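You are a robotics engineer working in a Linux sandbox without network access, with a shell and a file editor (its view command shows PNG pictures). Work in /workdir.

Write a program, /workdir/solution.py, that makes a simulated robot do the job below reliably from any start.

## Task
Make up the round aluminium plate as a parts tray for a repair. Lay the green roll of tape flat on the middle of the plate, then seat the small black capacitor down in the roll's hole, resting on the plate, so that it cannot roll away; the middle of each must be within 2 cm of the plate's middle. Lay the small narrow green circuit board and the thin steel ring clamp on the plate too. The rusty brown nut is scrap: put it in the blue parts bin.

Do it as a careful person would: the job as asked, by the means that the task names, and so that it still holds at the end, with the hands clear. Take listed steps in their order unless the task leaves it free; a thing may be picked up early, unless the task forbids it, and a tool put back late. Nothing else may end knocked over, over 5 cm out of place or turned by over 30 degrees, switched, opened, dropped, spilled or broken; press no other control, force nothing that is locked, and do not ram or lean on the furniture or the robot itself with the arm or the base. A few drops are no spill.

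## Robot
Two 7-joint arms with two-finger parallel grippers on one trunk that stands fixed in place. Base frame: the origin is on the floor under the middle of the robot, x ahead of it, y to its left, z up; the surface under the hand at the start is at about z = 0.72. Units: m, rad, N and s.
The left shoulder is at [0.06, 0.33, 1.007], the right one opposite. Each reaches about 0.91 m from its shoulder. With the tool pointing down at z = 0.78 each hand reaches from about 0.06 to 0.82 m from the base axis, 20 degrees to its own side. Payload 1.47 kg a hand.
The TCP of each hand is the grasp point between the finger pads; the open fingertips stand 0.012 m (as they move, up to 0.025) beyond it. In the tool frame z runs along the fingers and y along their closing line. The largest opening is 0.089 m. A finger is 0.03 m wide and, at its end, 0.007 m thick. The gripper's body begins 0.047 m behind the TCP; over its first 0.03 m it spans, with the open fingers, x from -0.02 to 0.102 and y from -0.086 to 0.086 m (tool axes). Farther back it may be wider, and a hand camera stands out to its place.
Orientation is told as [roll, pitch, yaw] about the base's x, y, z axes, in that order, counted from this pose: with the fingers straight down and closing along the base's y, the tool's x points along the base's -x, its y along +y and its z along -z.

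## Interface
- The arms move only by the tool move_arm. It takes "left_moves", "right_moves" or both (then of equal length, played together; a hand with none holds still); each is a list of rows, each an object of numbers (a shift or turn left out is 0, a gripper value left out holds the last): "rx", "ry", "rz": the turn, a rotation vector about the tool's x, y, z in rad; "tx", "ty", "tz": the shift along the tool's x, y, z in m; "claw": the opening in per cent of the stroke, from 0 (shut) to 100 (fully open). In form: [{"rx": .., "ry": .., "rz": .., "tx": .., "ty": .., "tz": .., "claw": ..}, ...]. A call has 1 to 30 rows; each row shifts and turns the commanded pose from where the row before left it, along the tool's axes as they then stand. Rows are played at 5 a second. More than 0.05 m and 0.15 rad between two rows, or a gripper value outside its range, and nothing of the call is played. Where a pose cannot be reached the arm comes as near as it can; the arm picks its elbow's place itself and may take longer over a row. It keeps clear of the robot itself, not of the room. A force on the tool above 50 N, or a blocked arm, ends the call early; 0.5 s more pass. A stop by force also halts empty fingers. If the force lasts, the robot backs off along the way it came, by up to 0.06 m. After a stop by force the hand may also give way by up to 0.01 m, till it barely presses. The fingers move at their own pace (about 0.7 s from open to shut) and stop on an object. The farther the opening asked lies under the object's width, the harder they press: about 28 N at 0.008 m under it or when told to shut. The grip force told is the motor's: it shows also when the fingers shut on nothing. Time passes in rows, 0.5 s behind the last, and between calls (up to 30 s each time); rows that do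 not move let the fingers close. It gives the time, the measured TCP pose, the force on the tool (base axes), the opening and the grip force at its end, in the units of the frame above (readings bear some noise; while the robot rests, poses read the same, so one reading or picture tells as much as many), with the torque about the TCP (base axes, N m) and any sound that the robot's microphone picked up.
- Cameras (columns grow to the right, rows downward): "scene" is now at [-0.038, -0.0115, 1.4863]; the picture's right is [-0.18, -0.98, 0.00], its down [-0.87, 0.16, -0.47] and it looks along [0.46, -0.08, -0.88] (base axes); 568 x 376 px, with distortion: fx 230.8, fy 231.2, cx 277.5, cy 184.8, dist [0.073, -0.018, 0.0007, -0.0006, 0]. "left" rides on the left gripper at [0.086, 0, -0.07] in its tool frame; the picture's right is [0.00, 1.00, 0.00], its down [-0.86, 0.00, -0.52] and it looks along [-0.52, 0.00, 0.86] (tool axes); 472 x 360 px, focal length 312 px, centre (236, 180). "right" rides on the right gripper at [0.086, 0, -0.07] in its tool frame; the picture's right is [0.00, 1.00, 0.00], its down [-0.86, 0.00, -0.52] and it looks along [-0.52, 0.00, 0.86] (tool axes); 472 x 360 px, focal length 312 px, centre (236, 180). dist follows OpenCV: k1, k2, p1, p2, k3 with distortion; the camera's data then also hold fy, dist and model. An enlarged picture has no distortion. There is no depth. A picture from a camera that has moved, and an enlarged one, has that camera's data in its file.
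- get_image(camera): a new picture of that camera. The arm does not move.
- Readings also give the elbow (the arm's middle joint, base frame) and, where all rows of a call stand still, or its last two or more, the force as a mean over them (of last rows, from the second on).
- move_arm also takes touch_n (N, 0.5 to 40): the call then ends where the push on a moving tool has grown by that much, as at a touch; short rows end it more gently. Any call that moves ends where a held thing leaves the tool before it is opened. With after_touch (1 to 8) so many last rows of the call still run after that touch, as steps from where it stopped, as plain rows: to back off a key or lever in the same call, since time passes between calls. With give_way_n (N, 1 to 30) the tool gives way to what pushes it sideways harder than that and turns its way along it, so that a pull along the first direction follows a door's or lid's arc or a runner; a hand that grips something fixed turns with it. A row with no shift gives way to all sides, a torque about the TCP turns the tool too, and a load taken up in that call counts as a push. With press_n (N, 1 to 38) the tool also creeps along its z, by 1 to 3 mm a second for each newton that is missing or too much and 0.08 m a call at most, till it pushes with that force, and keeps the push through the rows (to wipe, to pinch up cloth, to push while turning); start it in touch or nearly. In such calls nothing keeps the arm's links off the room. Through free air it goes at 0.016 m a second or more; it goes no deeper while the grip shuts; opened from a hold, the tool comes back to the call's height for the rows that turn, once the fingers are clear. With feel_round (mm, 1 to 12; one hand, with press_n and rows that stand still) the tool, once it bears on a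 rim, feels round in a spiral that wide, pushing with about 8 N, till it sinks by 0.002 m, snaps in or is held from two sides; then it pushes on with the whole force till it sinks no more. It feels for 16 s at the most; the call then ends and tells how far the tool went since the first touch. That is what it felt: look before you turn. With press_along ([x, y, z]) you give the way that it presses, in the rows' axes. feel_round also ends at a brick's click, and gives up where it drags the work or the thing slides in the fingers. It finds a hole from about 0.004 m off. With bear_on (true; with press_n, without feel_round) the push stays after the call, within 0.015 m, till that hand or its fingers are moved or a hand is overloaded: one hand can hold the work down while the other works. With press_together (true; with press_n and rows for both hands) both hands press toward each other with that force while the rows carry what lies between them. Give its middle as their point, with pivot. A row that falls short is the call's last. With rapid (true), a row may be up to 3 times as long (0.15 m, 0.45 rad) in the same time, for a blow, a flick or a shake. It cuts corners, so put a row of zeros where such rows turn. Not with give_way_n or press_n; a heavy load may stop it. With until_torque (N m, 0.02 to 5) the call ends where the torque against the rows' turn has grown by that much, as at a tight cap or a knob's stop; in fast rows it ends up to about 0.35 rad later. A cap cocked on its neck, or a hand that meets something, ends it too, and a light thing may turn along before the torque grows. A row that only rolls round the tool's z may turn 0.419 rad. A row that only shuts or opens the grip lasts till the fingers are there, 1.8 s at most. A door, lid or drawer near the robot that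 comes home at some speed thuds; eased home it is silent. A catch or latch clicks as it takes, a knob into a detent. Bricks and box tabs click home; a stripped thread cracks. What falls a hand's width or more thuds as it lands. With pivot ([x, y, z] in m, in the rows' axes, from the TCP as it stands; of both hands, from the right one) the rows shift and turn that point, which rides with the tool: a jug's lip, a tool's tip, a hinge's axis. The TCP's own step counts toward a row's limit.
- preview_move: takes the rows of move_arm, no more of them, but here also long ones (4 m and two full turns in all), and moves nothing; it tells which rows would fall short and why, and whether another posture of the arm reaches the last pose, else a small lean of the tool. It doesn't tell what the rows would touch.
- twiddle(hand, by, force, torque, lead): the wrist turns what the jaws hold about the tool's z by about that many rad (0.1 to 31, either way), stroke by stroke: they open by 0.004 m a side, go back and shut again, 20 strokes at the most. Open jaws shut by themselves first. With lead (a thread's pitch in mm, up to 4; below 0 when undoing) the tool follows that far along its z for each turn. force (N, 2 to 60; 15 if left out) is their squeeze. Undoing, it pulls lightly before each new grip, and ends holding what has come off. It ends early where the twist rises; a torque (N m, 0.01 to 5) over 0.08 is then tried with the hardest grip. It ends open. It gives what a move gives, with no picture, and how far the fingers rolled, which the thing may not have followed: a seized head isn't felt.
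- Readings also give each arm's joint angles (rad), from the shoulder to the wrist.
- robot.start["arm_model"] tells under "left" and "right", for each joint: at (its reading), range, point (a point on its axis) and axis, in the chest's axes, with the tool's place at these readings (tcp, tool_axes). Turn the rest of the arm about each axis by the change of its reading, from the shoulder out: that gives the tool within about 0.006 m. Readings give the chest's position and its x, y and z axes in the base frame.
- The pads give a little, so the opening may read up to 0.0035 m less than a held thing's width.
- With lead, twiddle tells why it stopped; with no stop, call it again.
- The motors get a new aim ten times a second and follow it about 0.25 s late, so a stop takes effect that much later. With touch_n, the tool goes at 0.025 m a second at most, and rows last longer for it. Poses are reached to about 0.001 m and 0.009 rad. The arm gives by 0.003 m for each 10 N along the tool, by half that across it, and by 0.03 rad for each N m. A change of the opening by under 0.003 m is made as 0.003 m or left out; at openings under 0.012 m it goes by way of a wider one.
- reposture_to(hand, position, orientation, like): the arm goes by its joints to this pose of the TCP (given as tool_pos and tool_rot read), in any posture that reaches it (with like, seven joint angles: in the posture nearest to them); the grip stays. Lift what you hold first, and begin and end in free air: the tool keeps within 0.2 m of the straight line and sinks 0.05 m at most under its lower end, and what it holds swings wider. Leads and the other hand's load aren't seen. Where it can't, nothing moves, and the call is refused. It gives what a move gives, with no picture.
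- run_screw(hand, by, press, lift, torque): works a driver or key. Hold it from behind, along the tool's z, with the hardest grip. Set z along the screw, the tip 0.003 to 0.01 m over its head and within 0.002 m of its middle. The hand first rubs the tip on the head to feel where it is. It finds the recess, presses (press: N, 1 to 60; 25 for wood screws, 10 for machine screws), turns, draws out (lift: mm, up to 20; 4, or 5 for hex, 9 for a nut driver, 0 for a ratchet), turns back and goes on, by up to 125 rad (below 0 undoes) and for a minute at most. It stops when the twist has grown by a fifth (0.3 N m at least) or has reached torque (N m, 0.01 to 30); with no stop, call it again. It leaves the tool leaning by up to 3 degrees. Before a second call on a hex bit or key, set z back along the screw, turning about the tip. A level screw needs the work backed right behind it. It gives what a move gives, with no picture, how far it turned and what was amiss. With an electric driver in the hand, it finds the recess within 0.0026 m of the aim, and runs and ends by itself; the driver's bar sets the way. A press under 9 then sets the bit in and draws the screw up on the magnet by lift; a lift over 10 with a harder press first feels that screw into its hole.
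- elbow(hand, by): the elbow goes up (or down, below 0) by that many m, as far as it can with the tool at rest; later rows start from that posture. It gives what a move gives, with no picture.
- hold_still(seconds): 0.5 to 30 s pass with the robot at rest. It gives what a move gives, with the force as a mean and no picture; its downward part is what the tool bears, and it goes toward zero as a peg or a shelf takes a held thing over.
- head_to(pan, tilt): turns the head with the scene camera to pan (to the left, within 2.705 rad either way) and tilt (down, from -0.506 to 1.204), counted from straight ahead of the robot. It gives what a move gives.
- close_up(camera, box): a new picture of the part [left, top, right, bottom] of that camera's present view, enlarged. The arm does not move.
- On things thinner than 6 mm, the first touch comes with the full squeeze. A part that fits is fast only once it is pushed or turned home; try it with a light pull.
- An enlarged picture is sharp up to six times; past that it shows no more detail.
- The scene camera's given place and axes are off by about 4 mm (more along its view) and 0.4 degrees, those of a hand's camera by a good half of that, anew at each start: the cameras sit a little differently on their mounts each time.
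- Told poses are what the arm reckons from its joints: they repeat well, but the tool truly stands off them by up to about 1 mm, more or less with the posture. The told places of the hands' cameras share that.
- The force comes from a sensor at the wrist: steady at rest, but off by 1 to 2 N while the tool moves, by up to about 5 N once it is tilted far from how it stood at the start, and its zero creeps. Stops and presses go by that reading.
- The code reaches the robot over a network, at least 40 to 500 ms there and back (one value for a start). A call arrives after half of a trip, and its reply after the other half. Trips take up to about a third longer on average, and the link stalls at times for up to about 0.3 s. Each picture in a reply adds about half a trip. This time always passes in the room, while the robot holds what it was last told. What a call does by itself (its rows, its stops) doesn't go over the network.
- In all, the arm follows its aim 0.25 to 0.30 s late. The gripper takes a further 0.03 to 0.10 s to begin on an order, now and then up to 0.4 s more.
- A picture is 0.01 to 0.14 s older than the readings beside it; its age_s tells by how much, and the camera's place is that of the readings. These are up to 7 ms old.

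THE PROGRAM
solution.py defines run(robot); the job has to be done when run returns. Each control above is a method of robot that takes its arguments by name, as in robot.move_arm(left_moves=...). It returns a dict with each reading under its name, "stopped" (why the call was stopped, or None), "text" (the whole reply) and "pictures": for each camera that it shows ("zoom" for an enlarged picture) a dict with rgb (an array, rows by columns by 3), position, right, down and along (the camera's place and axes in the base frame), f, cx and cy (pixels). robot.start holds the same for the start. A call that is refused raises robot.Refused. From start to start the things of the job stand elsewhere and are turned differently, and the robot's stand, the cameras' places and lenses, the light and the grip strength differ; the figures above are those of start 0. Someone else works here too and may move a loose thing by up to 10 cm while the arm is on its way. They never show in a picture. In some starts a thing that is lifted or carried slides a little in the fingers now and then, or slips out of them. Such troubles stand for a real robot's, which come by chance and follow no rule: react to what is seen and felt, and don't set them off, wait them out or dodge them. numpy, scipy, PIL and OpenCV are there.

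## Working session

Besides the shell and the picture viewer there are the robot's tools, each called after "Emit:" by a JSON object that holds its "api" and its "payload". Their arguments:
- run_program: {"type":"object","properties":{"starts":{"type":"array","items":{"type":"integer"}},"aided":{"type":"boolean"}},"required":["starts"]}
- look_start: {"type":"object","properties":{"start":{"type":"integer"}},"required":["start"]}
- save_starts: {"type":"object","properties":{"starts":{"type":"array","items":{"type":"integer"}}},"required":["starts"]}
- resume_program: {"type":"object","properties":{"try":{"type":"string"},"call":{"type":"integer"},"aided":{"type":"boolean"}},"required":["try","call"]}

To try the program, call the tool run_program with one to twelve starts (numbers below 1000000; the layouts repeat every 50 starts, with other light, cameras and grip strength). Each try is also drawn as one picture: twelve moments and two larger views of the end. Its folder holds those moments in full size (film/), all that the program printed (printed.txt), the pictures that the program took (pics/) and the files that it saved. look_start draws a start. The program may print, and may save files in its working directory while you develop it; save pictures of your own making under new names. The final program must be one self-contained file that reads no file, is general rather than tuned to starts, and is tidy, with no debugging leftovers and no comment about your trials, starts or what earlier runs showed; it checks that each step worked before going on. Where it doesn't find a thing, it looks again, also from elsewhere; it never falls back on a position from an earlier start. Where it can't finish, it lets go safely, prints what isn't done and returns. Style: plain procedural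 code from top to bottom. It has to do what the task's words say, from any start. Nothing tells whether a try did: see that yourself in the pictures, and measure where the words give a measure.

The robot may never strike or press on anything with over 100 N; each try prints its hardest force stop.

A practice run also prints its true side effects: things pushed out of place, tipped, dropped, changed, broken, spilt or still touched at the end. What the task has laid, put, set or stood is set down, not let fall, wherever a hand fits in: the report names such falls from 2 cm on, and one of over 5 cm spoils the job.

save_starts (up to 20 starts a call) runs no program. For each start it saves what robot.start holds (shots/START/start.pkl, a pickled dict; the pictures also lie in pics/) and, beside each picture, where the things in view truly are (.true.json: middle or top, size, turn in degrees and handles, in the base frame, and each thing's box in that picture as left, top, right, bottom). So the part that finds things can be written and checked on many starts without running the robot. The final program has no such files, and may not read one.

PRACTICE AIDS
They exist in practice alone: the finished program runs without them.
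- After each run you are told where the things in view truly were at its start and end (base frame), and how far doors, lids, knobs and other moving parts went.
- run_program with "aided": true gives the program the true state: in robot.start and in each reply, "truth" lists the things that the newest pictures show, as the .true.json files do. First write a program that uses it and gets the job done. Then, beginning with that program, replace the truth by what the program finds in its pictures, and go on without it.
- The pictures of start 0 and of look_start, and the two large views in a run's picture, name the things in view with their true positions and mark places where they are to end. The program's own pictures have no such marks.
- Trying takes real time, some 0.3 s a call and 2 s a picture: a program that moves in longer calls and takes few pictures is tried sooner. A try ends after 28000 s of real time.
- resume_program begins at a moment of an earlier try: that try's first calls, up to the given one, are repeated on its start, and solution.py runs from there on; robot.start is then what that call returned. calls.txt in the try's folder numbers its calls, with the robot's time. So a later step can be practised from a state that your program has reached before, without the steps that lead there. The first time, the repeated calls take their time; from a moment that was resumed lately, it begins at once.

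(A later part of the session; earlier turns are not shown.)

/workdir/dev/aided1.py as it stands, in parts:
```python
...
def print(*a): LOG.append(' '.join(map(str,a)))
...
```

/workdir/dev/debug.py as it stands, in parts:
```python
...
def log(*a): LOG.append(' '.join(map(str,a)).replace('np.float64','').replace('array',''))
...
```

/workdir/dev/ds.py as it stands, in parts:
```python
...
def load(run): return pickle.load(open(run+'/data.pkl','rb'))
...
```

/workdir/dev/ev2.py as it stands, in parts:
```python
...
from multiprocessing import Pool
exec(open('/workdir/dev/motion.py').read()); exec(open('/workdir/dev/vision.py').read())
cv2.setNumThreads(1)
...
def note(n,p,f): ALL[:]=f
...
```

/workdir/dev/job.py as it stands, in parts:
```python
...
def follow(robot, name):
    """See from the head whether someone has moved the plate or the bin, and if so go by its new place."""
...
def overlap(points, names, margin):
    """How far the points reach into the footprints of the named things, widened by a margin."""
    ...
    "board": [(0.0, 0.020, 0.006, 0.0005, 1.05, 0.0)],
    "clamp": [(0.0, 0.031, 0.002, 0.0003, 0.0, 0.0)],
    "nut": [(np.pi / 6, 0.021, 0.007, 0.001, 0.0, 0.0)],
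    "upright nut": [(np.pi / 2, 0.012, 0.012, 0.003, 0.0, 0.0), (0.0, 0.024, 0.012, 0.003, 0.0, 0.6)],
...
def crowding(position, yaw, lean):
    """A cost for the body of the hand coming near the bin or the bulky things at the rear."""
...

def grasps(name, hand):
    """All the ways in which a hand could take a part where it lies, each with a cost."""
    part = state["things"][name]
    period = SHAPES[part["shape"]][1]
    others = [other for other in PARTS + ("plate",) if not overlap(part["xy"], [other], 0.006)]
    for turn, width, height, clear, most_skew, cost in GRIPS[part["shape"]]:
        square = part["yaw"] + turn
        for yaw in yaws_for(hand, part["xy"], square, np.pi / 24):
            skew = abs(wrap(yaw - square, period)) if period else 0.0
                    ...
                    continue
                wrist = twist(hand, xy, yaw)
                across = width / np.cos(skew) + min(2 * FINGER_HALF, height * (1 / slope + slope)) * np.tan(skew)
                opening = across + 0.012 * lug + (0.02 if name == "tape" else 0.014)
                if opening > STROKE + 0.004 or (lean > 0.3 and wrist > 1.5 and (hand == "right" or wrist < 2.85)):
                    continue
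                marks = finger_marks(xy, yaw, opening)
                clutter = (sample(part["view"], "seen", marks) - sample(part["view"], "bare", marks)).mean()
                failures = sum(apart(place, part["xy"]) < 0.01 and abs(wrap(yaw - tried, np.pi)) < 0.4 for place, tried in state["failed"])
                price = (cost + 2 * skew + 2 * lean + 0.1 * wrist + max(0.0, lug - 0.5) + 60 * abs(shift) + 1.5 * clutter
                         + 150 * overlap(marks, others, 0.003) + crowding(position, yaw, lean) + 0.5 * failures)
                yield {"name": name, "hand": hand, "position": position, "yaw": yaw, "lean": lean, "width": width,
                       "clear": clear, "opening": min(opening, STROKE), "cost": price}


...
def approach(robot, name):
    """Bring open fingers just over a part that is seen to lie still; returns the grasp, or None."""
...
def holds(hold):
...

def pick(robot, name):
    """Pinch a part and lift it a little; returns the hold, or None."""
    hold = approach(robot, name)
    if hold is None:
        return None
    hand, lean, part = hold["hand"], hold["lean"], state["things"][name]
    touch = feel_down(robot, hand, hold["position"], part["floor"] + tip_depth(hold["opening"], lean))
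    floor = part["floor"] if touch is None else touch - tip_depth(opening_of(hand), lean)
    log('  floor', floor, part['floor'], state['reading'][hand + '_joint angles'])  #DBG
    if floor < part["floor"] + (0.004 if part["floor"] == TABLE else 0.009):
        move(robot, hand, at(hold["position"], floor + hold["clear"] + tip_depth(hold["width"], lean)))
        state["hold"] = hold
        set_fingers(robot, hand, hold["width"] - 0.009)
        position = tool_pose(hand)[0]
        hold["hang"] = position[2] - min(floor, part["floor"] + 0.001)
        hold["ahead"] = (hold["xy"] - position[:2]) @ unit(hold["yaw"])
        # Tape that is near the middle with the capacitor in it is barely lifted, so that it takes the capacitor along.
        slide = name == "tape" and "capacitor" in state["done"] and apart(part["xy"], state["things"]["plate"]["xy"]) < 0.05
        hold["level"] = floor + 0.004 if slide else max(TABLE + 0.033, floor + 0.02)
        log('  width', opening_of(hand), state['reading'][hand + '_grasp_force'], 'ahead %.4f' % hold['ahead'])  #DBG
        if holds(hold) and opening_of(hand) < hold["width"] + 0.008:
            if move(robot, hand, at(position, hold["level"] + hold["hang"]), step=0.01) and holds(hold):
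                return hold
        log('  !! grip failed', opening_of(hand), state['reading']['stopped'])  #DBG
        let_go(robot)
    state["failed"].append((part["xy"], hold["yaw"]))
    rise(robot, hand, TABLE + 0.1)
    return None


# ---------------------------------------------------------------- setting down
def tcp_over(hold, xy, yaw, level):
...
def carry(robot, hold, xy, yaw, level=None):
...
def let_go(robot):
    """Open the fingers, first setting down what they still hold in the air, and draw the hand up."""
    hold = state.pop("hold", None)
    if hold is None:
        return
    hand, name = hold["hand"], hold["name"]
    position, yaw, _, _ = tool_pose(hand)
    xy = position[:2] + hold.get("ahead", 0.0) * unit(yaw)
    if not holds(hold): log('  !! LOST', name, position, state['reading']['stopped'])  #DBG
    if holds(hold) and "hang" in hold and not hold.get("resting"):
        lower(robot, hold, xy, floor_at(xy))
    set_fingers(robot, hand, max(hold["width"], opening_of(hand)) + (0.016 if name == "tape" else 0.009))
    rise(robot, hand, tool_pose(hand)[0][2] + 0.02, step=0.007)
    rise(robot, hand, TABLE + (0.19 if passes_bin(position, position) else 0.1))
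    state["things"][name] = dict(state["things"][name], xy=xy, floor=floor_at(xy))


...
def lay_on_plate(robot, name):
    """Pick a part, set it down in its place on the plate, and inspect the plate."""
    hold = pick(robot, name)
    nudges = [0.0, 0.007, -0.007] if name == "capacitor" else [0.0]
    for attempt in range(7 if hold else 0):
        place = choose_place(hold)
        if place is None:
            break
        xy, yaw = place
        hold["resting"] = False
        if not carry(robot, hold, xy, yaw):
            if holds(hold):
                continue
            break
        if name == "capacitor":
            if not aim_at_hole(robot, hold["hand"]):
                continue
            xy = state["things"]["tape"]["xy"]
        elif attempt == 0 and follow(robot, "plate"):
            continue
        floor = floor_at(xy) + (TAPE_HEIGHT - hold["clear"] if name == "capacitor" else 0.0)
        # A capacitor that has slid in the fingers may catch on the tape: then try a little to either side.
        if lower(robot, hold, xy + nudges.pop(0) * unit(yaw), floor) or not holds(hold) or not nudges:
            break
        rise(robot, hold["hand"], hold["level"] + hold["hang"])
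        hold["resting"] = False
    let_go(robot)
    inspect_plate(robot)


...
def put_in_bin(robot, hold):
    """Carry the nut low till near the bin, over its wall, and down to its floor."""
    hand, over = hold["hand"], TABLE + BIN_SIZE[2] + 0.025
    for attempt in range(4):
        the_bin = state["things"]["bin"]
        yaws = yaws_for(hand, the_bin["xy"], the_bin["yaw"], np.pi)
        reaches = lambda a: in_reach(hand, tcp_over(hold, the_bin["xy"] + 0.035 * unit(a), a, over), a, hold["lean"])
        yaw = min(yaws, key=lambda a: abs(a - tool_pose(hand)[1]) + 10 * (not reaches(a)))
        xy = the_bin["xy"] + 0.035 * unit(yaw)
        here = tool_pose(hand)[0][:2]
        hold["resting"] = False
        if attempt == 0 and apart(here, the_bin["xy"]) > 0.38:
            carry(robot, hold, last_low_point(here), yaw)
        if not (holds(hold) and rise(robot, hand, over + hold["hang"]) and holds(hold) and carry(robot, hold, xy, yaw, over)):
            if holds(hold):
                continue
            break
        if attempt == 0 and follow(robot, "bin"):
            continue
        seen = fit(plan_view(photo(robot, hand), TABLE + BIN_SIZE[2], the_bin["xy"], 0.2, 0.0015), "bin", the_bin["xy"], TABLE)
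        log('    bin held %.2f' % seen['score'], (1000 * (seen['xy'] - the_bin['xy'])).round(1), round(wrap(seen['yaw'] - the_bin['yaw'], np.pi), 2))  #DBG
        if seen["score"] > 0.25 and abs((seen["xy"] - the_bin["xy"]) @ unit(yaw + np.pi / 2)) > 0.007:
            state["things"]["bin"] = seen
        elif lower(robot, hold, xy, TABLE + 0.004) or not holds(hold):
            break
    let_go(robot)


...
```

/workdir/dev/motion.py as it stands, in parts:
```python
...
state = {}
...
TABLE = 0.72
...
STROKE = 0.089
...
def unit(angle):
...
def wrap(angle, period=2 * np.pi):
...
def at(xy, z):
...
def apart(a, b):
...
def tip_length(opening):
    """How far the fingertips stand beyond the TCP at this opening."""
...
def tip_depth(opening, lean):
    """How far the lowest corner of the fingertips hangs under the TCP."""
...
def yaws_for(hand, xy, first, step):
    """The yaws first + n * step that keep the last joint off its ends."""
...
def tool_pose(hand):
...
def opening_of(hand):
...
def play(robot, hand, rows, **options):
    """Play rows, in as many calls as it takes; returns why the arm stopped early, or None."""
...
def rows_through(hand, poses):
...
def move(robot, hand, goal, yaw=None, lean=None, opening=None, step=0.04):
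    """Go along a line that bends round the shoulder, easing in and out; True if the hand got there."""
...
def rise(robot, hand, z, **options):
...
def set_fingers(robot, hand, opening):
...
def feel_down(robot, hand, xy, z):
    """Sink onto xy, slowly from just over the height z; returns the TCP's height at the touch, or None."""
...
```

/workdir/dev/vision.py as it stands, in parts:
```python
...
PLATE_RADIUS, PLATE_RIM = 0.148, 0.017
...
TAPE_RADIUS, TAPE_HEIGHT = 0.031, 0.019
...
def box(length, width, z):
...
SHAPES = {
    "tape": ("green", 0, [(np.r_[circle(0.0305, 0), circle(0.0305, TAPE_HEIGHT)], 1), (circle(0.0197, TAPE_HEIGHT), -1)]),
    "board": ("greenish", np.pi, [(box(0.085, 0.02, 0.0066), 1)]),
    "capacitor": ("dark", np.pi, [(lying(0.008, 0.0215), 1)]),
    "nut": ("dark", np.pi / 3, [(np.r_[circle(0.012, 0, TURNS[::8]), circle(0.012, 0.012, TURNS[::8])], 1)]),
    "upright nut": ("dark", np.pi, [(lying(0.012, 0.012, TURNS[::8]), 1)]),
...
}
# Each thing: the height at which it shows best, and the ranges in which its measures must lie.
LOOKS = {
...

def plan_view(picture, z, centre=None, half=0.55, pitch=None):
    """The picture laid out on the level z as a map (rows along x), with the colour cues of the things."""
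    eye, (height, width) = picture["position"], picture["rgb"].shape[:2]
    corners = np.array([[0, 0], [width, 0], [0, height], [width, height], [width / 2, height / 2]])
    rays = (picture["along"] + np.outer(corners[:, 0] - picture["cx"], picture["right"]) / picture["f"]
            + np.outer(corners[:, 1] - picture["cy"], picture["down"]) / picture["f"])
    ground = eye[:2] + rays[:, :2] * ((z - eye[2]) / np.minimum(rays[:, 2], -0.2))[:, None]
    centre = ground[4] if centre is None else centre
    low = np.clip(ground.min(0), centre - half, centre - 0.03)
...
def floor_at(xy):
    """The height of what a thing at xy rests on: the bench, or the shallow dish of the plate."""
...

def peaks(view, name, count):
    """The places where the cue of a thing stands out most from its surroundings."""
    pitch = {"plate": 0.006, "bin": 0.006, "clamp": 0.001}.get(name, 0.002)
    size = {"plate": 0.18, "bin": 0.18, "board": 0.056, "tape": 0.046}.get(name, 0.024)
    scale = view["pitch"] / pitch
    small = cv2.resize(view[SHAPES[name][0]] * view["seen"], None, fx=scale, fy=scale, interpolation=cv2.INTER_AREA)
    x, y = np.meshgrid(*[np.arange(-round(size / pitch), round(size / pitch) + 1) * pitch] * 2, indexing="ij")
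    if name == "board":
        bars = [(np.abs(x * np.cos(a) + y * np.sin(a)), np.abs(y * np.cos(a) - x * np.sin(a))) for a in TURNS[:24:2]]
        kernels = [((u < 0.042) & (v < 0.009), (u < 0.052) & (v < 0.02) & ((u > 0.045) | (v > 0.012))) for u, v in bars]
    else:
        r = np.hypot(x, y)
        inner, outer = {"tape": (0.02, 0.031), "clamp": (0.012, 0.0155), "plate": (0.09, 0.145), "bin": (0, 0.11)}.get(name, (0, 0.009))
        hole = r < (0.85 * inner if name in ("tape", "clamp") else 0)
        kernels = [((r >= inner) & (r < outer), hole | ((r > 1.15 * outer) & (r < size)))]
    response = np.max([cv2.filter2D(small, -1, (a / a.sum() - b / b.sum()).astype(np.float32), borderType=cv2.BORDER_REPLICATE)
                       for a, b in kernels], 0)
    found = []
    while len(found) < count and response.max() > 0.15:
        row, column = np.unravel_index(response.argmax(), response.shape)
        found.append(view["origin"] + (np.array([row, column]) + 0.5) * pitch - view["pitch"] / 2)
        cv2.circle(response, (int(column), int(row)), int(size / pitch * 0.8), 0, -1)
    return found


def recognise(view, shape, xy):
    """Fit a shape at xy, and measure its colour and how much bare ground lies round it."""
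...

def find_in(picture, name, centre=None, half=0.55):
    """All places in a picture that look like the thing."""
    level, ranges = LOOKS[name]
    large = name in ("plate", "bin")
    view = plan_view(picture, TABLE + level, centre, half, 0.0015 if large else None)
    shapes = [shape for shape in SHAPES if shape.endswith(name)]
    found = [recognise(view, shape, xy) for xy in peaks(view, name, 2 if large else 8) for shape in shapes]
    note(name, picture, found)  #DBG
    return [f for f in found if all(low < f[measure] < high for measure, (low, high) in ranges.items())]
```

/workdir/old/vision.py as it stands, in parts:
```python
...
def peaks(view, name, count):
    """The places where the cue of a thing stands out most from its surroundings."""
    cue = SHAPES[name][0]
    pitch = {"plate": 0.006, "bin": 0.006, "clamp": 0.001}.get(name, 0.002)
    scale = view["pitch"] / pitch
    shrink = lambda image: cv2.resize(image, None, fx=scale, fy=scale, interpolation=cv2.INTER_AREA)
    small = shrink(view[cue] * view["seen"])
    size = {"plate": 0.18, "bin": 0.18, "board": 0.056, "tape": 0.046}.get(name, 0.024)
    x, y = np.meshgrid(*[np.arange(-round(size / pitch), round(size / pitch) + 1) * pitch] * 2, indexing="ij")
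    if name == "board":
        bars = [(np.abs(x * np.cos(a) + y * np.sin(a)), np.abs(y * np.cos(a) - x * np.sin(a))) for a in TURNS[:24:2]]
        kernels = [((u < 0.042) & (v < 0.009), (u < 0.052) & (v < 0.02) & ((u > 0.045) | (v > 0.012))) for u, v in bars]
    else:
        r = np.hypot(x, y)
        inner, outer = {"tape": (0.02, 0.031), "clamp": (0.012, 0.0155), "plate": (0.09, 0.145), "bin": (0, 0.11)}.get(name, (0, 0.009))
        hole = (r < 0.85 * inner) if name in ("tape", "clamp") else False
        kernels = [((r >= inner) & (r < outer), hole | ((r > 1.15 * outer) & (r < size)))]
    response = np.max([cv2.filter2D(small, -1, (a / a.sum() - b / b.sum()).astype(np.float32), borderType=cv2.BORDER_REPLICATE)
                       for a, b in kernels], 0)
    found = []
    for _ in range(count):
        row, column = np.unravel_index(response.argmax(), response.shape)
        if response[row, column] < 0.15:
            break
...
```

View /workdir/v/flip.png

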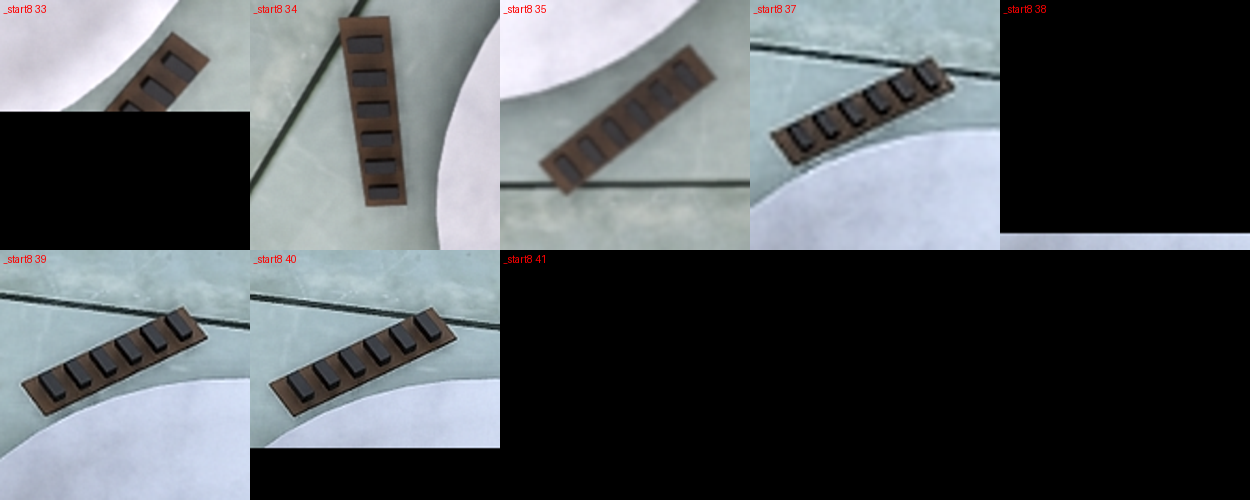

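```bash
cd /workdir && cp -r dev old/dev_014 && grep -l "MOVE" runs/009_*/log.txt runs/010_*/log.txt runs/011_*/log.txt runs/012_*/log.txt runs/013_*/log.txt | xargs grep -h MOVE | grep -v "left the tool" | cut -c1-200 | head -20
python3 - <<'E'
import re
p='/workdir/dev/vision.py'; s=open(p).read()
s=s.replace('''    "board": ("greenish", np.pi, [(box(0.085, 0.02, 0.0066), 1)]),
''','''    "board": ("greenish", np.pi, [(box(0.085, 0.02, 0.0066), 1)]),
    "flipped board": ("dark", np.pi, [(box(0.085, 0.02, 0.0016), 1)]),
''')
old=s[s.index('# Each thing: the height at which'):s.index('def plan_view')]
new='''# The ranges in which the measures of each shape must lie.
LOOKS = {
    "tape": {"score": (0.3, 2), "bare": (0.25, 2)},
    "board": {"score": (0.42, 2), "bare": (0.3, 2), "warm": (-2, 0.03)},
    "flipped board": {"score": (0.6, 2), "bare": (0.6, 2), "warm": (0.2, 2)},
    "capacitor": {"score": (0.42, 2), "bare": (0.5, 2), "warm": (-0.15, 0.085), "green": (-1, 0.08)},
    "nut": {"score": (0.45, 2), "bare": (0.5, 2), "warm": (0.085, 0.5), "green": (-1, 0.08)},
    "upright nut": {"score": (0.45, 2), "bare": (0.5, 2), "warm": (0.085, 0.5), "green": (-1, 0.08)},
    "clamp": {"score": (0.27, 2), "bare": (0.45, 2)},
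    "plate": {"score": (0.4, 2)},
    "bin": {"score": (0.4, 2)},
}
# The height over the bench at which each thing shows best.
LEVELS = {"tape": 0.017, "board": 0.007, "capacitor": 0.007, "nut": 0.007, "clamp": 0.002, "plate": PLATE_RIM, "bin": 0.11}


'''
s=s.replace(old,new)
s=s.replace('''def peaks(view, name, count):
    """The places where the cue of a thing stands out most from its surroundings."""''','''def peaks(view, name, cue, count):
    """The places where a patch of this cue, of the thing's size, stands out most from its surroundings."""''')
s=s.replace('view[SHAPES[name][0]] * view["seen"]','view[cue] * view["seen"]')
old=s[s.index('def find_in'):]
new='''def find_in(picture, name, centre=None, half=0.55):
    """All places in a picture that look like the thing, whichever way up it lies."""
    large = name in ("plate", "bin")
    view = plan_view(picture, TABLE + LEVELS[name], centre, half, 0.0015 if large else None)
    found = [recognise(view, shape, xy) for shape in SHAPES if shape.endswith(name)
             for xy in peaks(view, name, SHAPES[shape][0], 2 if large else 8)]
    note(name, picture, found)  #DBG
    return [f for f in found if all(low < f[measure] < high for measure, (low, high) in LOOKS[f["shape"]].items())]
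'''
s=s.replace(old,new); open(p,'w').write(s)
E
time python3 dev/ev2.py '01[04]_' board; python3 - <<'E'
import pickle,numpy as np
rows=pickle.load(open('/tmp/rows2.pkl','rb'))
fm=lambda f:'%s e%.1f s%.2f b%.2f w%.2f g%.2f z%.3f %s'%(f['shape'][:4],f['e'],f['score'],f['bare'],f['warm'],f['green'],f['floor'],'' if f['ok'] else 'REJ')
print('true flipped')
for r in rows:
    if r['t']['tilt']>150 and r['vis']:
        for f in r['cands']:
            if f['e']<30 and f['shape']!='board': print(r['run'],r['i'],r['cam'],round(r['dist'],2),fm(f))
print('others')
o=[(f['score'],r['run'],r['i'],r['cam'],f['xy'].round(2),fm(f)) for r in rows for f in r['cands'] if f['shape']!='board' and (r['t']['tilt']<150 or f['e']>30) and f['warm']>0.1 and f['bare']>.4]
for x in sorted(o,key=lambda x:-x[0])[:15]: print(*x[1:])
E
```

```text
   MOVE left [ 0.133 -0.301  1.02 ] -0.65 -0.2 got [ 0.1842 -0.3078  0.9902] -0.62 -0.143 None [1.105, 0.597, 0.469, 1.232, -0.386, 1.292, -2.173]
   MOVE left [ 0.133 -0.301  1.02 ] -0.65 -0.2 got [ 0.1519 -0.248   1.0277] -0.54 -0.185 None [0.986, 0.323, 0.583, 1.543, -0.349, 1.241, -2.053]
   MOVE left [ 0.132 -0.307  1.02 ] -0.66 -0.2 got [ 0.182  -0.3118  0.9924] -0.58 -0.145 None [1.168, 0.597, 0.384, 1.206, -0.337, 1.293, -2.166]
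   MOVE left [ 0.132 -0.307  1.02 ] -0.66 -0.2 got [ 0.1526 -0.249   1.027 ] -0.54 -0.178 None [1.073, 0.318, 0.475, 1.529, -0.311, 1.244, -2.068]
   MOVE left [ 0.132 -0.309  1.02 ] -0.66 -0.2 got [ 0.1822 -0.3135  0.99  ] -0.57 -0.141 None [1.244, 0.595, 0.267, 1.194, -0.269, 1.286, -2.19]
   MOVE left [ 0.132 -0.309  1.02 ] -0.66 -0.2 got [ 0.1579 -0.2535  1.0275] -0.54 -0.19 None [1.164, 0.316, 0.361, 1.517, -0.283, 1.232, -2.093]
   MOVE right [ 0.311 -0.451  0.776] -1.7 -0.01 got [ 0.3096 -0.4461  0.7739] -1.69 -0.005 None [0.208, -0.26, -0.757, 2.929, -0.442, 0.433, -1.578]
   MOVE left [ 0.133 -0.309  1.02 ] -0.66 -0.2 got [ 0.1719 -0.2829  1.0124] -0.42 -0.195 None [0.972, 0.511, 0.663, 1.354, -0.501, 1.314, -1.888]
   MOVE left [ 0.133 -0.309  1.02 ] -0.66 -0.2 got [ 0.1527 -0.2547  1.0303] -0.54 -0.189 None [0.93, 0.363, 0.67, 1.503, -0.401, 1.265, -2.018]
   MOVE left [ 0.133 -0.309  1.02 ] -0.66 -0.2 got [ 0.1777 -0.2794  1.0125] -0.39 -0.186 None [1.159, 0.452, 0.374, 1.367, -0.34, 1.276, -1.957]
   MOVE left [ 0.133 -0.309  1.02 ] -0.66 -0.2 got [ 0.1536 -0.2545  1.0249] -0.54 -0.188 None [1.115, 0.33, 0.431, 1.515, -0.312, 1.237, -2.073]
   MOVE left [ 0.133 -0.309  1.02 ] -0.66 -0.2 got [ 0.1845 -0.2762  1.0136] -0.35 -0.183 None [1.433, 0.426, -0.01, 1.375, -0.164, 1.253, -2.026]
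   MOVE left [ 0.133 -0.309  1.02 ] -0.66 -0.2 got [ 0.153  -0.2559  1.0288] -0.55 -0.189 None [-0.852, -0.517, 2.056, 1.503, 0.34, 1.25, -2.48]
   MOVE left [ 0.133 -0.309  1.02 ] -0.66 -0.2 got [ 0.1871 -0.2727  1.0098] -0.33 -0.18 None [0.864, 0.532, 0.778, 1.368, -0.55, 1.344, -1.799]
   MOVE left [ 0.133 -0.309  1.02 ] -0.66 -0.2 got [ 0.1517 -0.2569  1.031 ] -0.55 -0.189 None [0.787, 0.428, 0.876, 1.485, -0.504, 1.302, -1.967]
   MOVE left [ 0.133 -0.309  1.02 ] -0.66 -0.2 got [ 0.1918 -0.2694  1.008 ] -0.31 -0.178 None [0.976, 0.487, 0.599, 1.374, -0.45, 1.323, -1.834]
   MOVE left [ 0.133 -0.309  1.02 ] -0.66 -0.2 got [ 0.1547 -0.2557  1.0271] -0.54 -0.187 None [0.983, 0.36, 0.6, 1.499, -0.379, 1.26, -2.035]
   MOVE left [ 0.133 -0.309  1.02 ] -0.66 -0.2 got [ 0.1944 -0.2707  1.0117] -0.3 -0.179 None [1.18, 0.44, 0.305, 1.372, -0.307, 1.288, -1.909]
   MOVE left [0.42 0.48 1.14] 0.99 0.0 got [0.424  0.4794 1.1349] 0.98 0.005 None [0.501, -0.363, -0.7, 1.819, -0.227, 1.607, -2.33]
   MOVE left [ 0.133 -0.309  1.02 ] -0.66 -0.2 got [ 0.1553 -0.2527  1.0309] -0.54 -0.187 None [-0.845, -0.508, 2.046, 1.51, 0.337, 1.253, -2.475]
true flipped
014_start8 34 left 0.22 flip e1.5 s0.81 b0.96 w0.40 g0.00 z0.720 
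014_start8 35 left 0.41 flip e1.5 s0.75 b0.96 w0.21 g0.00 z0.720 
014_start8 37 scene 0.98 flip e9.6 s0.83 b1.00 w0.20 g0.00 z0.720 REJ
014_start8 39 scene 0.98 flip e9.7 s0.88 b0.96 w0.35 g0.00 z0.720 
014_start8 40 scene 0.98 flip e9.4 s0.89 b0.97 w0.38 g0.00 z0.720 
014_start8 47 left 0.51 flip e2.3 s0.49 b1.00 w0.16 g0.00 z0.720 REJ
014_start8 48 left 0.42 flip e0.5 s0.75 b0.97 w0.21 g0.00 z0.720 
014_start8 49 right 0.45 flip e0.1 s0.81 b0.96 w0.26 g0.00 z0.720 
014_start8 64 left 0.5 flip e2.5 s0.44 b1.00 w0.14 g0.00 z0.720 REJ
014_start8 66 right 0.45 flip e0.7 s0.80 b0.95 w0.26 g0.00 z0.720 
014_start8 80 left 0.42 flip e0.7 s0.76 b0.97 w0.21 g0.00 z0.720 
014_start8 81 right 0.45 flip e1.0 s0.82 b0.96 w0.26 g0.00 z0.720 
others
014_start8 39 scene [ 0.6  -0.01] flip e31.1 s0.49 b0.85 w0.20 g0.00 z0.720 REJ
010_start19 21 left [0.93 0.23] flip e213.3 s0.48 b0.82 w0.55 g0.00 z0.720 REJ
014_start32 4 scene [ 0.91 -0.03] flip e295.2 s0.41 b0.41 w0.16 g0.00 z0.720 REJ
010_start19 4 scene [ 0.96 -0.04] flip e163.5 s0.41 b0.41 w0.16 g0.00 z0.720 REJ
014_start6 4 scene [ 0.94 -0.03] flip e348.3 s0.41 b0.41 w0.12 g0.23 z0.720 REJ
010_start6 4 scene [ 0.94 -0.03] flip e348.3 s0.41 b0.41 w0.12 g0.23 z0.720 REJ
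014_start8 34 left [0.55 0.03] flip e32.9 s0.41 b0.91 w0.21 g0.00 z0.720 REJ
010_start16 4 scene [ 0.95 -0.03] flip e167.7 s0.41 b0.41 w0.14 g0.00 z0.720 REJ
014_start30 4 scene [ 0.9  -0.04] flip e287.9 s0.41 b0.41 w0.15 g0.00 z0.720 REJ
010_start0 4 scene [ 0.89 -0.03] flip e458.3 s0.41 b0.41 w0.16 g0.00 z0.720 REJ
010_start15 4 scene [ 0.89 -0.03] flip e204.2 s0.41 b0.41 w0.15 g0.00 z0.720 REJ
014_start0 4 scene [ 0.9  -0.03] flip e458.7 s0.41 b0.41 w0.15 g0.00 z0.720 REJ
010_start12 4 scene [ 0.9  -0.04] flip e217.3 s0.41 b0.41 w0.15 g0.00 z0.720 REJ
014_start6 4 scene [ 0.91 -0.03] flip e316.4 s0.41 b0.41 w0.17 g0.00 z0.720 REJ
010_start6 4 scene [ 0.91 -0.03] flip e316.4 s0.41 b0.41 w0.17 g0.00 z0.720 REJ
real	2m40.854s
user	4m53.822s
sys	0m1.620s
```

```bash
cd /workdir && grep -c MOVE runs/009_*/log.txt runs/010_*/log.txt runs/011_*/log.txt runs/012_*/log.txt runs/013_*/log.txt | grep -v ":0"; grep -H MOVE runs/009_*/log.txt runs/010_*/log.txt runs/011_*/log.txt runs/012_*/log.txt runs/013_*/log.txt | grep -v 013_start24 | cut -c1-210
for r in 0 29 30 32 8; do echo "== $r"; grep -n "dropped\|## r\|truth: " runs/014_start$r/log.txt | cut -c1-150; done; head -30 runs/014_start0/calls.txt
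```

```text
runs/010_start15/log.txt:1
runs/010_start31/log.txt:1
runs/011_start74/log.txt:1
runs/011_start75/log.txt:1
runs/012_start21/log.txt:1
runs/012_start22/log.txt:1
runs/013_start23/log.txt:1
runs/013_start24/log.txt:36
runs/013_start27/log.txt:1
runs/010_start15/log.txt:   MOVE right [0.409 0.176 0.779] 0.19 -0.0 got [0.4093 0.175  0.779 ] 0.18 -0.002 stopped in row 5 (right hand): the held thing left the tool; the commanded pose is now the measured on
runs/010_start31/log.txt:   MOVE left [ 0.46  -0.024  0.785] 2.66 0.0 got [0.5043 0.2687 0.7851] 2.66 0.0 stopped in row 5 (left hand): the held thing left the tool; the commanded pose is now the measured one [
runs/011_start74/log.txt:   MOVE left [0.433 0.045 0.779] 2.8 -0.0 got [0.4681 0.0493 0.7792] 2.8 0.004 stopped in row 10 (left hand): the held thing left the tool; the commanded pose is now the measured one [0
runs/011_start75/log.txt:   MOVE left [0.716 0.223 0.779] 0.39 0.0 got [0.7166 0.2235 0.7796] 0.39 0.0 stopped in row 5 (left hand): the held thing left the tool; the commanded pose is now the measured one [0.2
runs/012_start21/log.txt:   MOVE right [ 0.36  -0.035  0.896] -0.23 0.0 got [ 0.3603 -0.0335  0.8967] -0.24 -0.002 stopped in row 4 (right hand): the held thing left the tool; the commanded pose is now the meas
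runs/012_start22/log.txt:   MOVE left [ 0.363 -0.047  0.785] 0.5 -0.01 got [0.3756 0.0836 0.7848] 0.5 -0.007 stopped in row 10 (left hand): the held thing left the tool; the commanded pose is now the measured o
runs/013_start23/log.txt:   MOVE left [0.434 0.139 0.78 ] 0.96 0.0 got [0.4537 0.1688 0.7787] 0.96 -0.002 stopped in row 6 (left hand): the held thing left the tool; the commanded pose is now the measured one [
runs/013_start27/log.txt:   MOVE right [ 0.359 -0.067  0.78 ] -0.35 0.0 got [0.3244 0.138  0.7801] 0.08 -0.004 stopped in row 8 (right hand): the held thing left the tool; the commanded pose is now the measured
== 0
10:    (truth: tape moved [0.279, 0.39, 0.729] -> [0.281, 0.333, 0.729] tilt 0)
17:  ## r 0.106
18:  ## dropped tape [0.37384764 0.07857617]
20:    (truth: tape moved [0.281, 0.333, 0.729] -> [0.376, 0.075, 0.737] tilt 11)
72:  ## r 0.112
73:  ## dropped board [0.47915731 0.07110265]
75:    (truth: board moved [0.491, 0.189, 0.723] -> [0.471, 0.063, 0.729] tilt 14)
84:  ## r 0.057
85:  ## dropped clamp [ 0.46327619 -0.02401643]
87:    (truth: clamp moved [0.649, 0.029, 0.722] -> [0.462, -0.027, 0.724] tilt 0)
103:  ## r 0.112
104:  ## dropped nut [0.44791722 0.08949366]
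106:    (truth: board moved [0.471, 0.063, 0.729] -> [0.467, 0.056, 0.727] tilt 15)
107:    (truth: nut moved [0.409, 0.181, 0.726] -> [0.418, 0.068, 0.728] tilt 180)
118:    (truth: board moved [0.467, 0.056, 0.727] -> [0.465, 0.05, 0.727] tilt 10)
119:    (truth: nut moved [0.418, 0.068, 0.728] -> [0.488, -0.354, 0.876] tilt 178)
== 29
13:  ## r 0.046
14:  ## dropped tape [0.40056335 0.07408652]
16:    (truth: tape moved [0.317, 0.432, 0.729] -> [0.4, 0.073, 0.731] tilt 0)
25:    (truth: tape moved [0.4, 0.073, 0.731] -> [0.411, 0.03, 0.761] tilt 1)
35:  ## r 0.135
36:  ## dropped capacitor [0.41134994 0.16481946]
38:    (truth: capacitor moved [0.408, 0.305, 0.728] -> [0.365, 0.031, 0.73] tilt 171)
95:  ## r 0.163
96:  ## dropped board [0.56625995 0.08471359]
98:    (truth: board moved [0.654, 0.083, 0.723] -> [0.569, 0.088, 0.723] tilt 0)
107:    (truth: capacitor moved [0.365, 0.031, 0.73] -> [0.369, 0.037, 0.73] tilt 144)
115:    (truth: capacitor moved [0.369, 0.037, 0.73] -> [0.36, 0.032, 0.73] tilt 161)
127:    (truth: tape moved [0.41, 0.03, 0.731] -> [0.402, 0.023, 0.731] tilt 0)
128:    (truth: plate moved [0.407, 0.031, 0.729] -> [0.398, 0.022, 0.729] tilt 0)
129:    (truth: board moved [0.569, 0.088, 0.723] -> [0.558, 0.083, 0.723] tilt 0)
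147:    (truth: tape moved [0.402, 0.023, 0.731] -> [0.235, -0.032, 0.733] tilt 3)
148:    (truth: plate moved [0.398, 0.022, 0.729] -> [0.305, -0.003, 0.729] tilt 0)
149:    (truth: capacitor moved [0.357, 0.03, 0.73] -> [0.235, -0.081, 0.733] tilt 115)
150:    (truth: board moved [0.558, 0.083, 0.723] -> [0.45, 0.113, 0.723] tilt 0)
166:    (truth: tape moved [0.235, -0.032, 0.733] -> [0.307, -0.003, 0.763] tilt 3)
177:    (truth: board moved [0.45, 0.113, 0.723] -> [0.306, 0.068, 0.756] tilt 1)
187:  ## r 0.115
188:  ## dropped clamp [0.29979358 0.11220857]
190:    (truth: clamp moved [0.42, 0.392, 0.722] -> [0.297, 0.108, 0.729] tilt 18)
206:  ## r 0.107
207:  ## dropped nut [0.35300187 0.09444456]
209:    (truth: nut moved [0.307, 0.193, 0.726] -> [0.353, 0.093, 0.731] tilt 18)
217:    (truth: nut moved [0.353, 0.093, 0.731] -> [0.417, -0.317, 0.875] tilt 18)
== 30
13:  ## r 0.049
14:  ## dropped tape [0.40364654 0.00533003]
16:    (truth: tape moved [0.442, 0.28, 0.729] -> [0.406, 0.006, 0.731] tilt 0)
25:    (truth: tape moved [0.406, 0.006, 0.731] -> [0.397, -0.042, 0.763] tilt 0)
35:  ## r 0.161
36:  ## dropped capacitor [0.36965185 0.11558356]
38:    (truth: capacitor moved [0.318, 0.423, 0.728] -> [0.339, 0.108, 0.731] tilt 90)
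48:    (truth: capacitor moved [0.339, 0.108, 0.731] -> [0.397, -0.041, 0.764] tilt 90)
59:  ## r 0.155
60:  ## dropped board [0.54050318 0.01566931]
62:    (truth: board moved [0.661, 0.124, 0.723] -> [0.55, 0.018, 0.723] tilt 0)
121:    (truth: clamp moved [0.743, 0.103, 0.722] -> [0.75, 0.105, 0.722] tilt 0)
126:  ## r 0.146
127:  ## dropped clamp [ 0.54403663 -0.02077746]
129:    (truth: clamp moved [0.75, 0.105, 0.722] -> [0.553, -0.02, 0.735] tilt 25)
189:  ## r 0.135
190:  ## dropped nut [0.37853819 0.09816795]
192:    (truth: nut moved [0.401, 0.161, 0.726] -> [0.383, 0.06, 0.73] tilt 12)
208:    (truth: nut moved [0.384, 0.057, 0.73] -> [0.417, -0.331, 0.872] tilt 8)
== 32
10:    (truth: tape moved [0.331, 0.385, 0.729] -> [0.315, 0.47, 0.729] tilt 0)
17:  ## r 0.061
18:  ## dropped tape [0.33538233 0.02321227]
20:    (truth: tape moved [0.315, 0.47, 0.729] -> [0.335, 0.023, 0.731] tilt 0)
29:    (truth: tape moved [0.335, 0.023, 0.731] -> [0.339, -0.036, 0.761] tilt 0)
39:  ## r 0.028
40:  ## dropped capacitor [ 0.35810993 -0.01541777]
42:    (truth: capacitor moved [0.57, 0.212, 0.728] -> [0.375, -0.015, 0.73] tilt 72)
58:    (truth: capacitor moved [0.375, -0.015, 0.73] -> [0.341, -0.035, 0.761] tilt 72)
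69:  ## r 0.06
70:  ## dropped board [0.30076552 0.01101271]
72:    (truth: board moved [0.685, 0.163, 0.723] -> [0.301, 0.011, 0.725] tilt 0)
81:  ## r 0.118
82:  ## dropped clamp [0.41454527 0.05570166]
84:    (truth: clamp moved [0.518, 0.406, 0.722] -> [0.412, 0.052, 0.73] tilt 18)
92:    (truth: capacitor moved [0.338, -0.037, 0.73] -> [0.344, -0.032, 0.73] tilt 124)
145:  ## r 0.103
146:  ## dropped nut [ 0.43981344 -0.04251883]
148:    (truth: nut moved [0.59, 0.121, 0.726] -> [0.433, -0.04, 0.73] tilt 10)
156:    (truth: nut moved [0.433, -0.04, 0.73] -> [0.452, -0.312, 0.875] tilt 9)
== 8
13:  ## r 0.056
14:  ## dropped tape [ 0.39811553 -0.0154042 ]
16:    (truth: tape moved [0.349, 0.233, 0.729] -> [0.398, -0.013, 0.731] tilt 0)
25:    (truth: tape moved [0.398, -0.013, 0.731] -> [0.409, -0.069, 0.761] tilt 0)
35:  ## r 0.026
36:  ## dropped capacitor [ 0.41436203 -0.04413362]
38:    (truth: capacitor moved [0.487, 0.277, 0.728] -> [0.414, -0.045, 0.749] tilt 1)
47:    (truth: capacitor moved [0.414, -0.045, 0.749] -> [0.41, -0.068, 0.769] tilt 0)
58:  ## r 0.147
59:  ## dropped board [ 0.54316774 -0.00911797]
61:    (truth: board moved [0.735, 0.034, 0.723] -> [0.57, 0.006, 0.723] tilt 180)
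79:    (truth: clamp moved [0.567, 0.182, 0.722] -> [0.524, 0.22, 0.722] tilt 0)
86:  ## r 0.149
87:  ## dropped clamp [0.49610614 0.0513937 ]
89:    (truth: clamp moved [0.524, 0.22, 0.722] -> [0.49, 0.071, 0.731] tilt 34)
100:    (truth: clamp moved [0.49, 0.071, 0.731] -> [0.443, -0.006, 0.765] tilt 34)
110:  ## r 0.106
111:  ## dropped nut [ 0.30883149 -0.02993988]
113:    (truth: nut moved [0.311, 0.312, 0.726] -> [0.342, -0.036, 0.728] tilt 0)
124:    (truth: nut moved [0.342, -0.036, 0.728] -> [0.309, -0.324, 0.874] tilt 0)
1 3.5 s move_arm
2 6.3 s move_arm
3 9.1 s reposture_to
4 11.0 s head_to
5 11.5 s get_image
6 12.3 s close_up
7 13.3 s close_up
8 14.2 s close_up
9 15.1 s close_up
10 16.0 s close_up
11 16.7 s close_up
12 17.5 s close_up
13 28.7 s close_up
14 31.4 s move_arm
15 32.1 s get_image
16 35.4 s move_arm
17 35.9 s get_image
18 36.8 s close_up
19 41.4 s move_arm
20 44.5 s move_arm
21 45.2 s get_image
22 47.1 s move_arm
23 47.8 s get_image
24 49.6 s move_arm
25 51.5 s move_arm
26 52.1 s get_image
27 54.1 s move_arm
28 54.7 s get_image
29 56.9 s move_arm
30 57.5 s get_image
```

```bash
cd /workdir && python3 - <<'E'
p='/workdir/dev/vision.py'; s=open(p).read()
s=s.replace('"flipped board": {"score": (0.6, 2), "bare": (0.6, 2), "warm": (0.2, 2)}','"flipped board": {"score": (0.6, 2), "bare": (0.55, 2), "warm": (0.14, 2)}')
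open(p,'w').write(s)
p='/workdir/dev/job.py'; s=open(p).read()
def rep(a,b):
    global s
    assert s.count(a)==1,(s.count(a),a); s=s.replace(a,b)
rep('''    "clamp": [(0.0, 0.031, 0.002, 0.0003, 0.0, 0.0)],
''','''    "flipped board": [(0.0, 0.020, 0.002, 0.0003, 0.5, 0.0)],
    "clamp": [(0.0, 0.031, 0.002, 0.0003, 0.0, 0.0)],
''')
rep('''                failures = sum(apart(place, part["xy"]) < 0.01 and abs(wrap(yaw - tried, np.pi)) < 0.4 for place, tried in state["failed"])
                price = (cost + 2 * skew + 2 * lean + 0.1 * wrist + max(0.0, lug - 0.5) + 60 * abs(shift) + 1.5 * clutter
                         + 150 * overlap(marks, others, 0.003) + crowding(position, yaw, lean) + 0.5 * failures)
                yield {"name": name, "hand": hand, "position": position, "yaw": yaw, "lean": lean, "width": width,
                       "clear": clear, "opening": min(opening, STROKE), "cost": price}
''','''                uphill = max(0.0, max(map(floor_at, marks)) - part["floor"]) if "plate" not in others else 0.0
                repeats = sum(abs(wrap(yaw - tried, np.pi)) < 0.4 for tried in failures(part))
                price = (cost + 2 * skew + 2 * lean + 0.1 * wrist + max(0.0, lug - 0.5) + 60 * abs(shift) + 1.5 * clutter
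                         + 150 * (overlap(marks, others, 0.003) + uphill) + crowding(position, yaw, lean) + 0.5 * repeats)
                yield {"name": name, "hand": hand, "position": position, "yaw": yaw, "lean": lean, "width": width,
                       "clear": clear, "uphill": uphill, "opening": min(opening, STROKE), "cost": price}
''')
rep('''def grasps(name, hand):''','''def failures(part):
    """The hand's yaws in the tries that have failed where this part lies."""
    return [yaw for place, yaw in state["failed"] if apart(place, part["xy"]) < 0.01]


def grasps(name, hand):''')
old=s[s.index('def pick(robot, name):'):s.index('# ---------------------------------------------------------------- setting down')]
new='''def hemmed_in(name):
    """Whether a small part reaches under the plate's rim, or lies by the plate where a pinch has just failed."""
    part, middle = state["things"][name], state["things"]["plate"]["xy"]
    out = apart(part["xy"], middle)
    under_rim = out > PLATE_RADIUS - 0.005 and overlap(middle, [name], PLATE_RADIUS - 0.002) > 0
    return name != "tape" and (under_rim or (out < PLATE_RADIUS + 0.045 and len(failures(part)) % 2 == 1))


def pull_clear(robot, hand, name):
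    """Draw a part along under the tips of the shut fingers: to the open floor of the plate, or away from its rim."""
    part, middle = state["things"][name], state["things"]["plate"]["xy"]
    out = apart(part["xy"], middle)
    away = (part["xy"] - middle) / out
    first, goal = (max(out, TAPE_RADIUS + 0.012), 0.075) if out < PLATE_RADIUS - 0.005 else (max(out, PLATE_RADIUS + 0.011), 0.22)
    way = [middle + radius * away for radius in np.linspace(first, first + np.clip(goal - first, -0.045, 0.045), 12)]
    height = SHAPES[part["shape"]][2][0][0][:, 2].max() + tip_length(0.0)
    yaw = min(yaws_for(hand, way[0], np.arctan2(away[1], away[0]) + np.pi / 2, np.pi), key=lambda a: abs(a - tool_pose(hand)[1]))
    rise(robot, hand, TABLE + 0.085)
    log('  !! pull clear', name, 'r %.3f -> %.3f' % (out, apart(way[-1], middle)))  #DBG
    if move(robot, hand, at(way[0], TABLE + 0.085), yaw, 0.0, 0.0):
        touch = feel_down(robot, hand, way[0], floor_at(way[0]) + height)
        log('    touch', touch and round(1000 * (touch - floor_at(way[0]) - height), 1))  #DBG
        if touch is not None:
            poses = [(at(xy, touch + floor_at(xy) - floor_at(way[0])), yaw, 0.0) for xy in way]
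            play(robot, hand, rows_through(hand, poses), press_n=3.0)
            log('    pulled', state['reading']['stopped'], tool_pose(hand)[0], poses[-1][0], state['reading'][hand + '_ft_force'])  #DBG
            state["things"][name] = dict(part, xy=part["xy"] + way[-1] - way[0], floor=floor_at(way[-1]))


def pinch(robot, hold):
    """Feel for the ground beside a part, close the fingers on it and lift it a little; True if it is held."""
    hand, name, lean = hold["hand"], hold["name"], hold["lean"]
    part = state["things"][name]
    touch = feel_down(robot, hand, hold["position"], part["floor"] + hold["uphill"] + tip_depth(hold["opening"], lean))
    ground = part["floor"] if touch is None else touch - tip_depth(opening_of(hand), lean)
    log('  floor', ground, part['floor'], 'uphill %.4f' % hold['uphill'], state['reading'][hand + '_joint angles'])  #DBG
    if ground > part["floor"] + hold["uphill"] + 0.0045:
        return False
    floor = min(ground, part["floor"] + 0.001)
    tips = max(ground + 0.0003, floor + hold["clear"])
    move(robot, hand, at(hold["position"], tips + tip_depth(hold["width"], lean)))
    state["hold"] = hold
    set_fingers(robot, hand, hold["width"] - 0.009)
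    position = tool_pose(hand)[0]
    hold["hang"] = position[2] - floor
    hold["ahead"] = (hold["xy"] - position[:2]) @ unit(hold["yaw"])
    # Tape that is near the middle with the capacitor in it is barely lifted, so that it takes the capacitor along.
    slide = name == "tape" and "capacitor" in state["done"] and apart(part["xy"], state["things"]["plate"]["xy"]) < 0.05
    hold["level"] = floor + 0.004 if slide else max(TABLE + 0.033, floor + 0.02)
    log('  width', opening_of(hand), state['reading'][hand + '_grasp_force'], 'ahead %.4f' % hold['ahead'])  #DBG
    return (holds(hold) and opening_of(hand) < hold["width"] + 0.008
            and move(robot, hand, at(position, hold["level"] + hold["hang"]), step=0.01) and holds(hold))


def pick(robot, name):
    """Take a part up; returns the hold, or None with the hand empty and drawn up."""
    hold = approach(robot, name)
    if hold is None:
        return None
    if hemmed_in(name):
        pull_clear(robot, hold["hand"], name)
    elif pinch(robot, hold):
        return hold
    log('  !! pick failed', opening_of(hold['hand']), state['reading']['stopped'])  #DBG
    state["failed"].append((hold["xy"], hold["yaw"]))
    let_go(robot)
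    rise(robot, hold["hand"], TABLE + 0.1)
    return None


'''
s=s.replace(old,new)
rep('''        if not carry(robot, hold, xy, yaw):
            if holds(hold):
                continue
            break
        if name == "capacitor":''','''        if not carry(robot, hold, xy, yaw):
            break
        if name == "capacitor":''')
rep('''            if holds(hold):
                continue
            break
        if attempt == 0 and follow(robot, "bin"):''','''            break
        if attempt == 0 and follow(robot, "bin"):''')
rep('''    if holds(hold) and "hang" in hold and not hold.get("resting"):''','''    if holds(hold) and "hang" in hold and not hold.get("resting"):''')
open(p,'w').write(s)
E
python3 build.py; for r in 0 29 30 32 8; do echo "== $r"; grep -n "hold_still" runs/014_start$r/calls.txt | tr '\n' ';'; done
```

```text
1115 lines
== 0
37:37 73.5 s hold_still;119:119 223.1 s hold_still;137:137 257.4 s hold_still;172:172 328.5 s hold_still;== 29
30:30 52.6 s hold_still;66:66 98.3 s hold_still;160:160 220.8 s hold_still;289:289 391.8 s hold_still;324:324 444.1 s hold_still;== 30
30:30 53.5 s hold_still;66:66 104.3 s hold_still;104:104 164.7 s hold_still;199:199 317.2 s hold_still;306:306 466.5 s hold_still;== 32
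37:37 64.4 s hold_still;73:73 123.5 s hold_still;119:119 198.8 s hold_still;137:137 230.2 s hold_still;229:229 376.1 s hold_still;== 8
30:30 47.0 s hold_still;66:66 96.8 s hold_still;102:102 153.6 s hold_still;205:205 293.2 s hold_still;249:249 359.5 s hold_still;
```

Emit:
{"api": "resume_program", "payload": {"try": "014_start29", "call": 160, "aided": true}}

```text
start 29: the program ran to its end; ended at 492 s after 174 calls; force stops 0; side effects: none; picture: runs/015_start29/film.png
truly, at the start (base frame, m): insulating tape middle [0.317, 0.432, 0.729], turned -98.0 degrees; aluminium plate middle [0.41, 0.03, 0.729], turned -90.0 degrees; small black capacitor middle [0.408, 0.305, 0.728], turned 172.0 degrees; green circuit board middle [0.654, 0.083, 0.723], turned 144.0 degrees; steel neck clamp middle [0.42, 0.392, 0.722], turned 15.0 degrees; rusty nut middle [0.439, 0.494, 0.726], turned -7.0 degrees; salvage bin middle [0.433, -0.286, 0.782], turned 154.0 degrees
truly, at the end (base frame, m): insulating tape middle [0.411, 0.028, 0.731], turned -97.0 degrees; aluminium plate middle [0.407, 0.029, 0.729], turned -90.0 degrees; small black capacitor middle [0.412, 0.029, 0.73], turned 131.0 degrees; green circuit board middle [0.468, 0.067, 0.725], turned 123.0 degrees; steel neck clamp middle [0.347, -0.007, 0.724], turned 21.0 degrees; rusty nut middle [0.417, -0.317, 0.73], turned -116.0 degrees; salvage bin middle [0.433, -0.286, 0.783], turned 154.0 degrees
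truly, parts that move: pliers handle turns from 0 (shut) to 32 (open) degrees: 0.1 at the start, 0.1 to 0.1 on the way, 0.1 at the end
```

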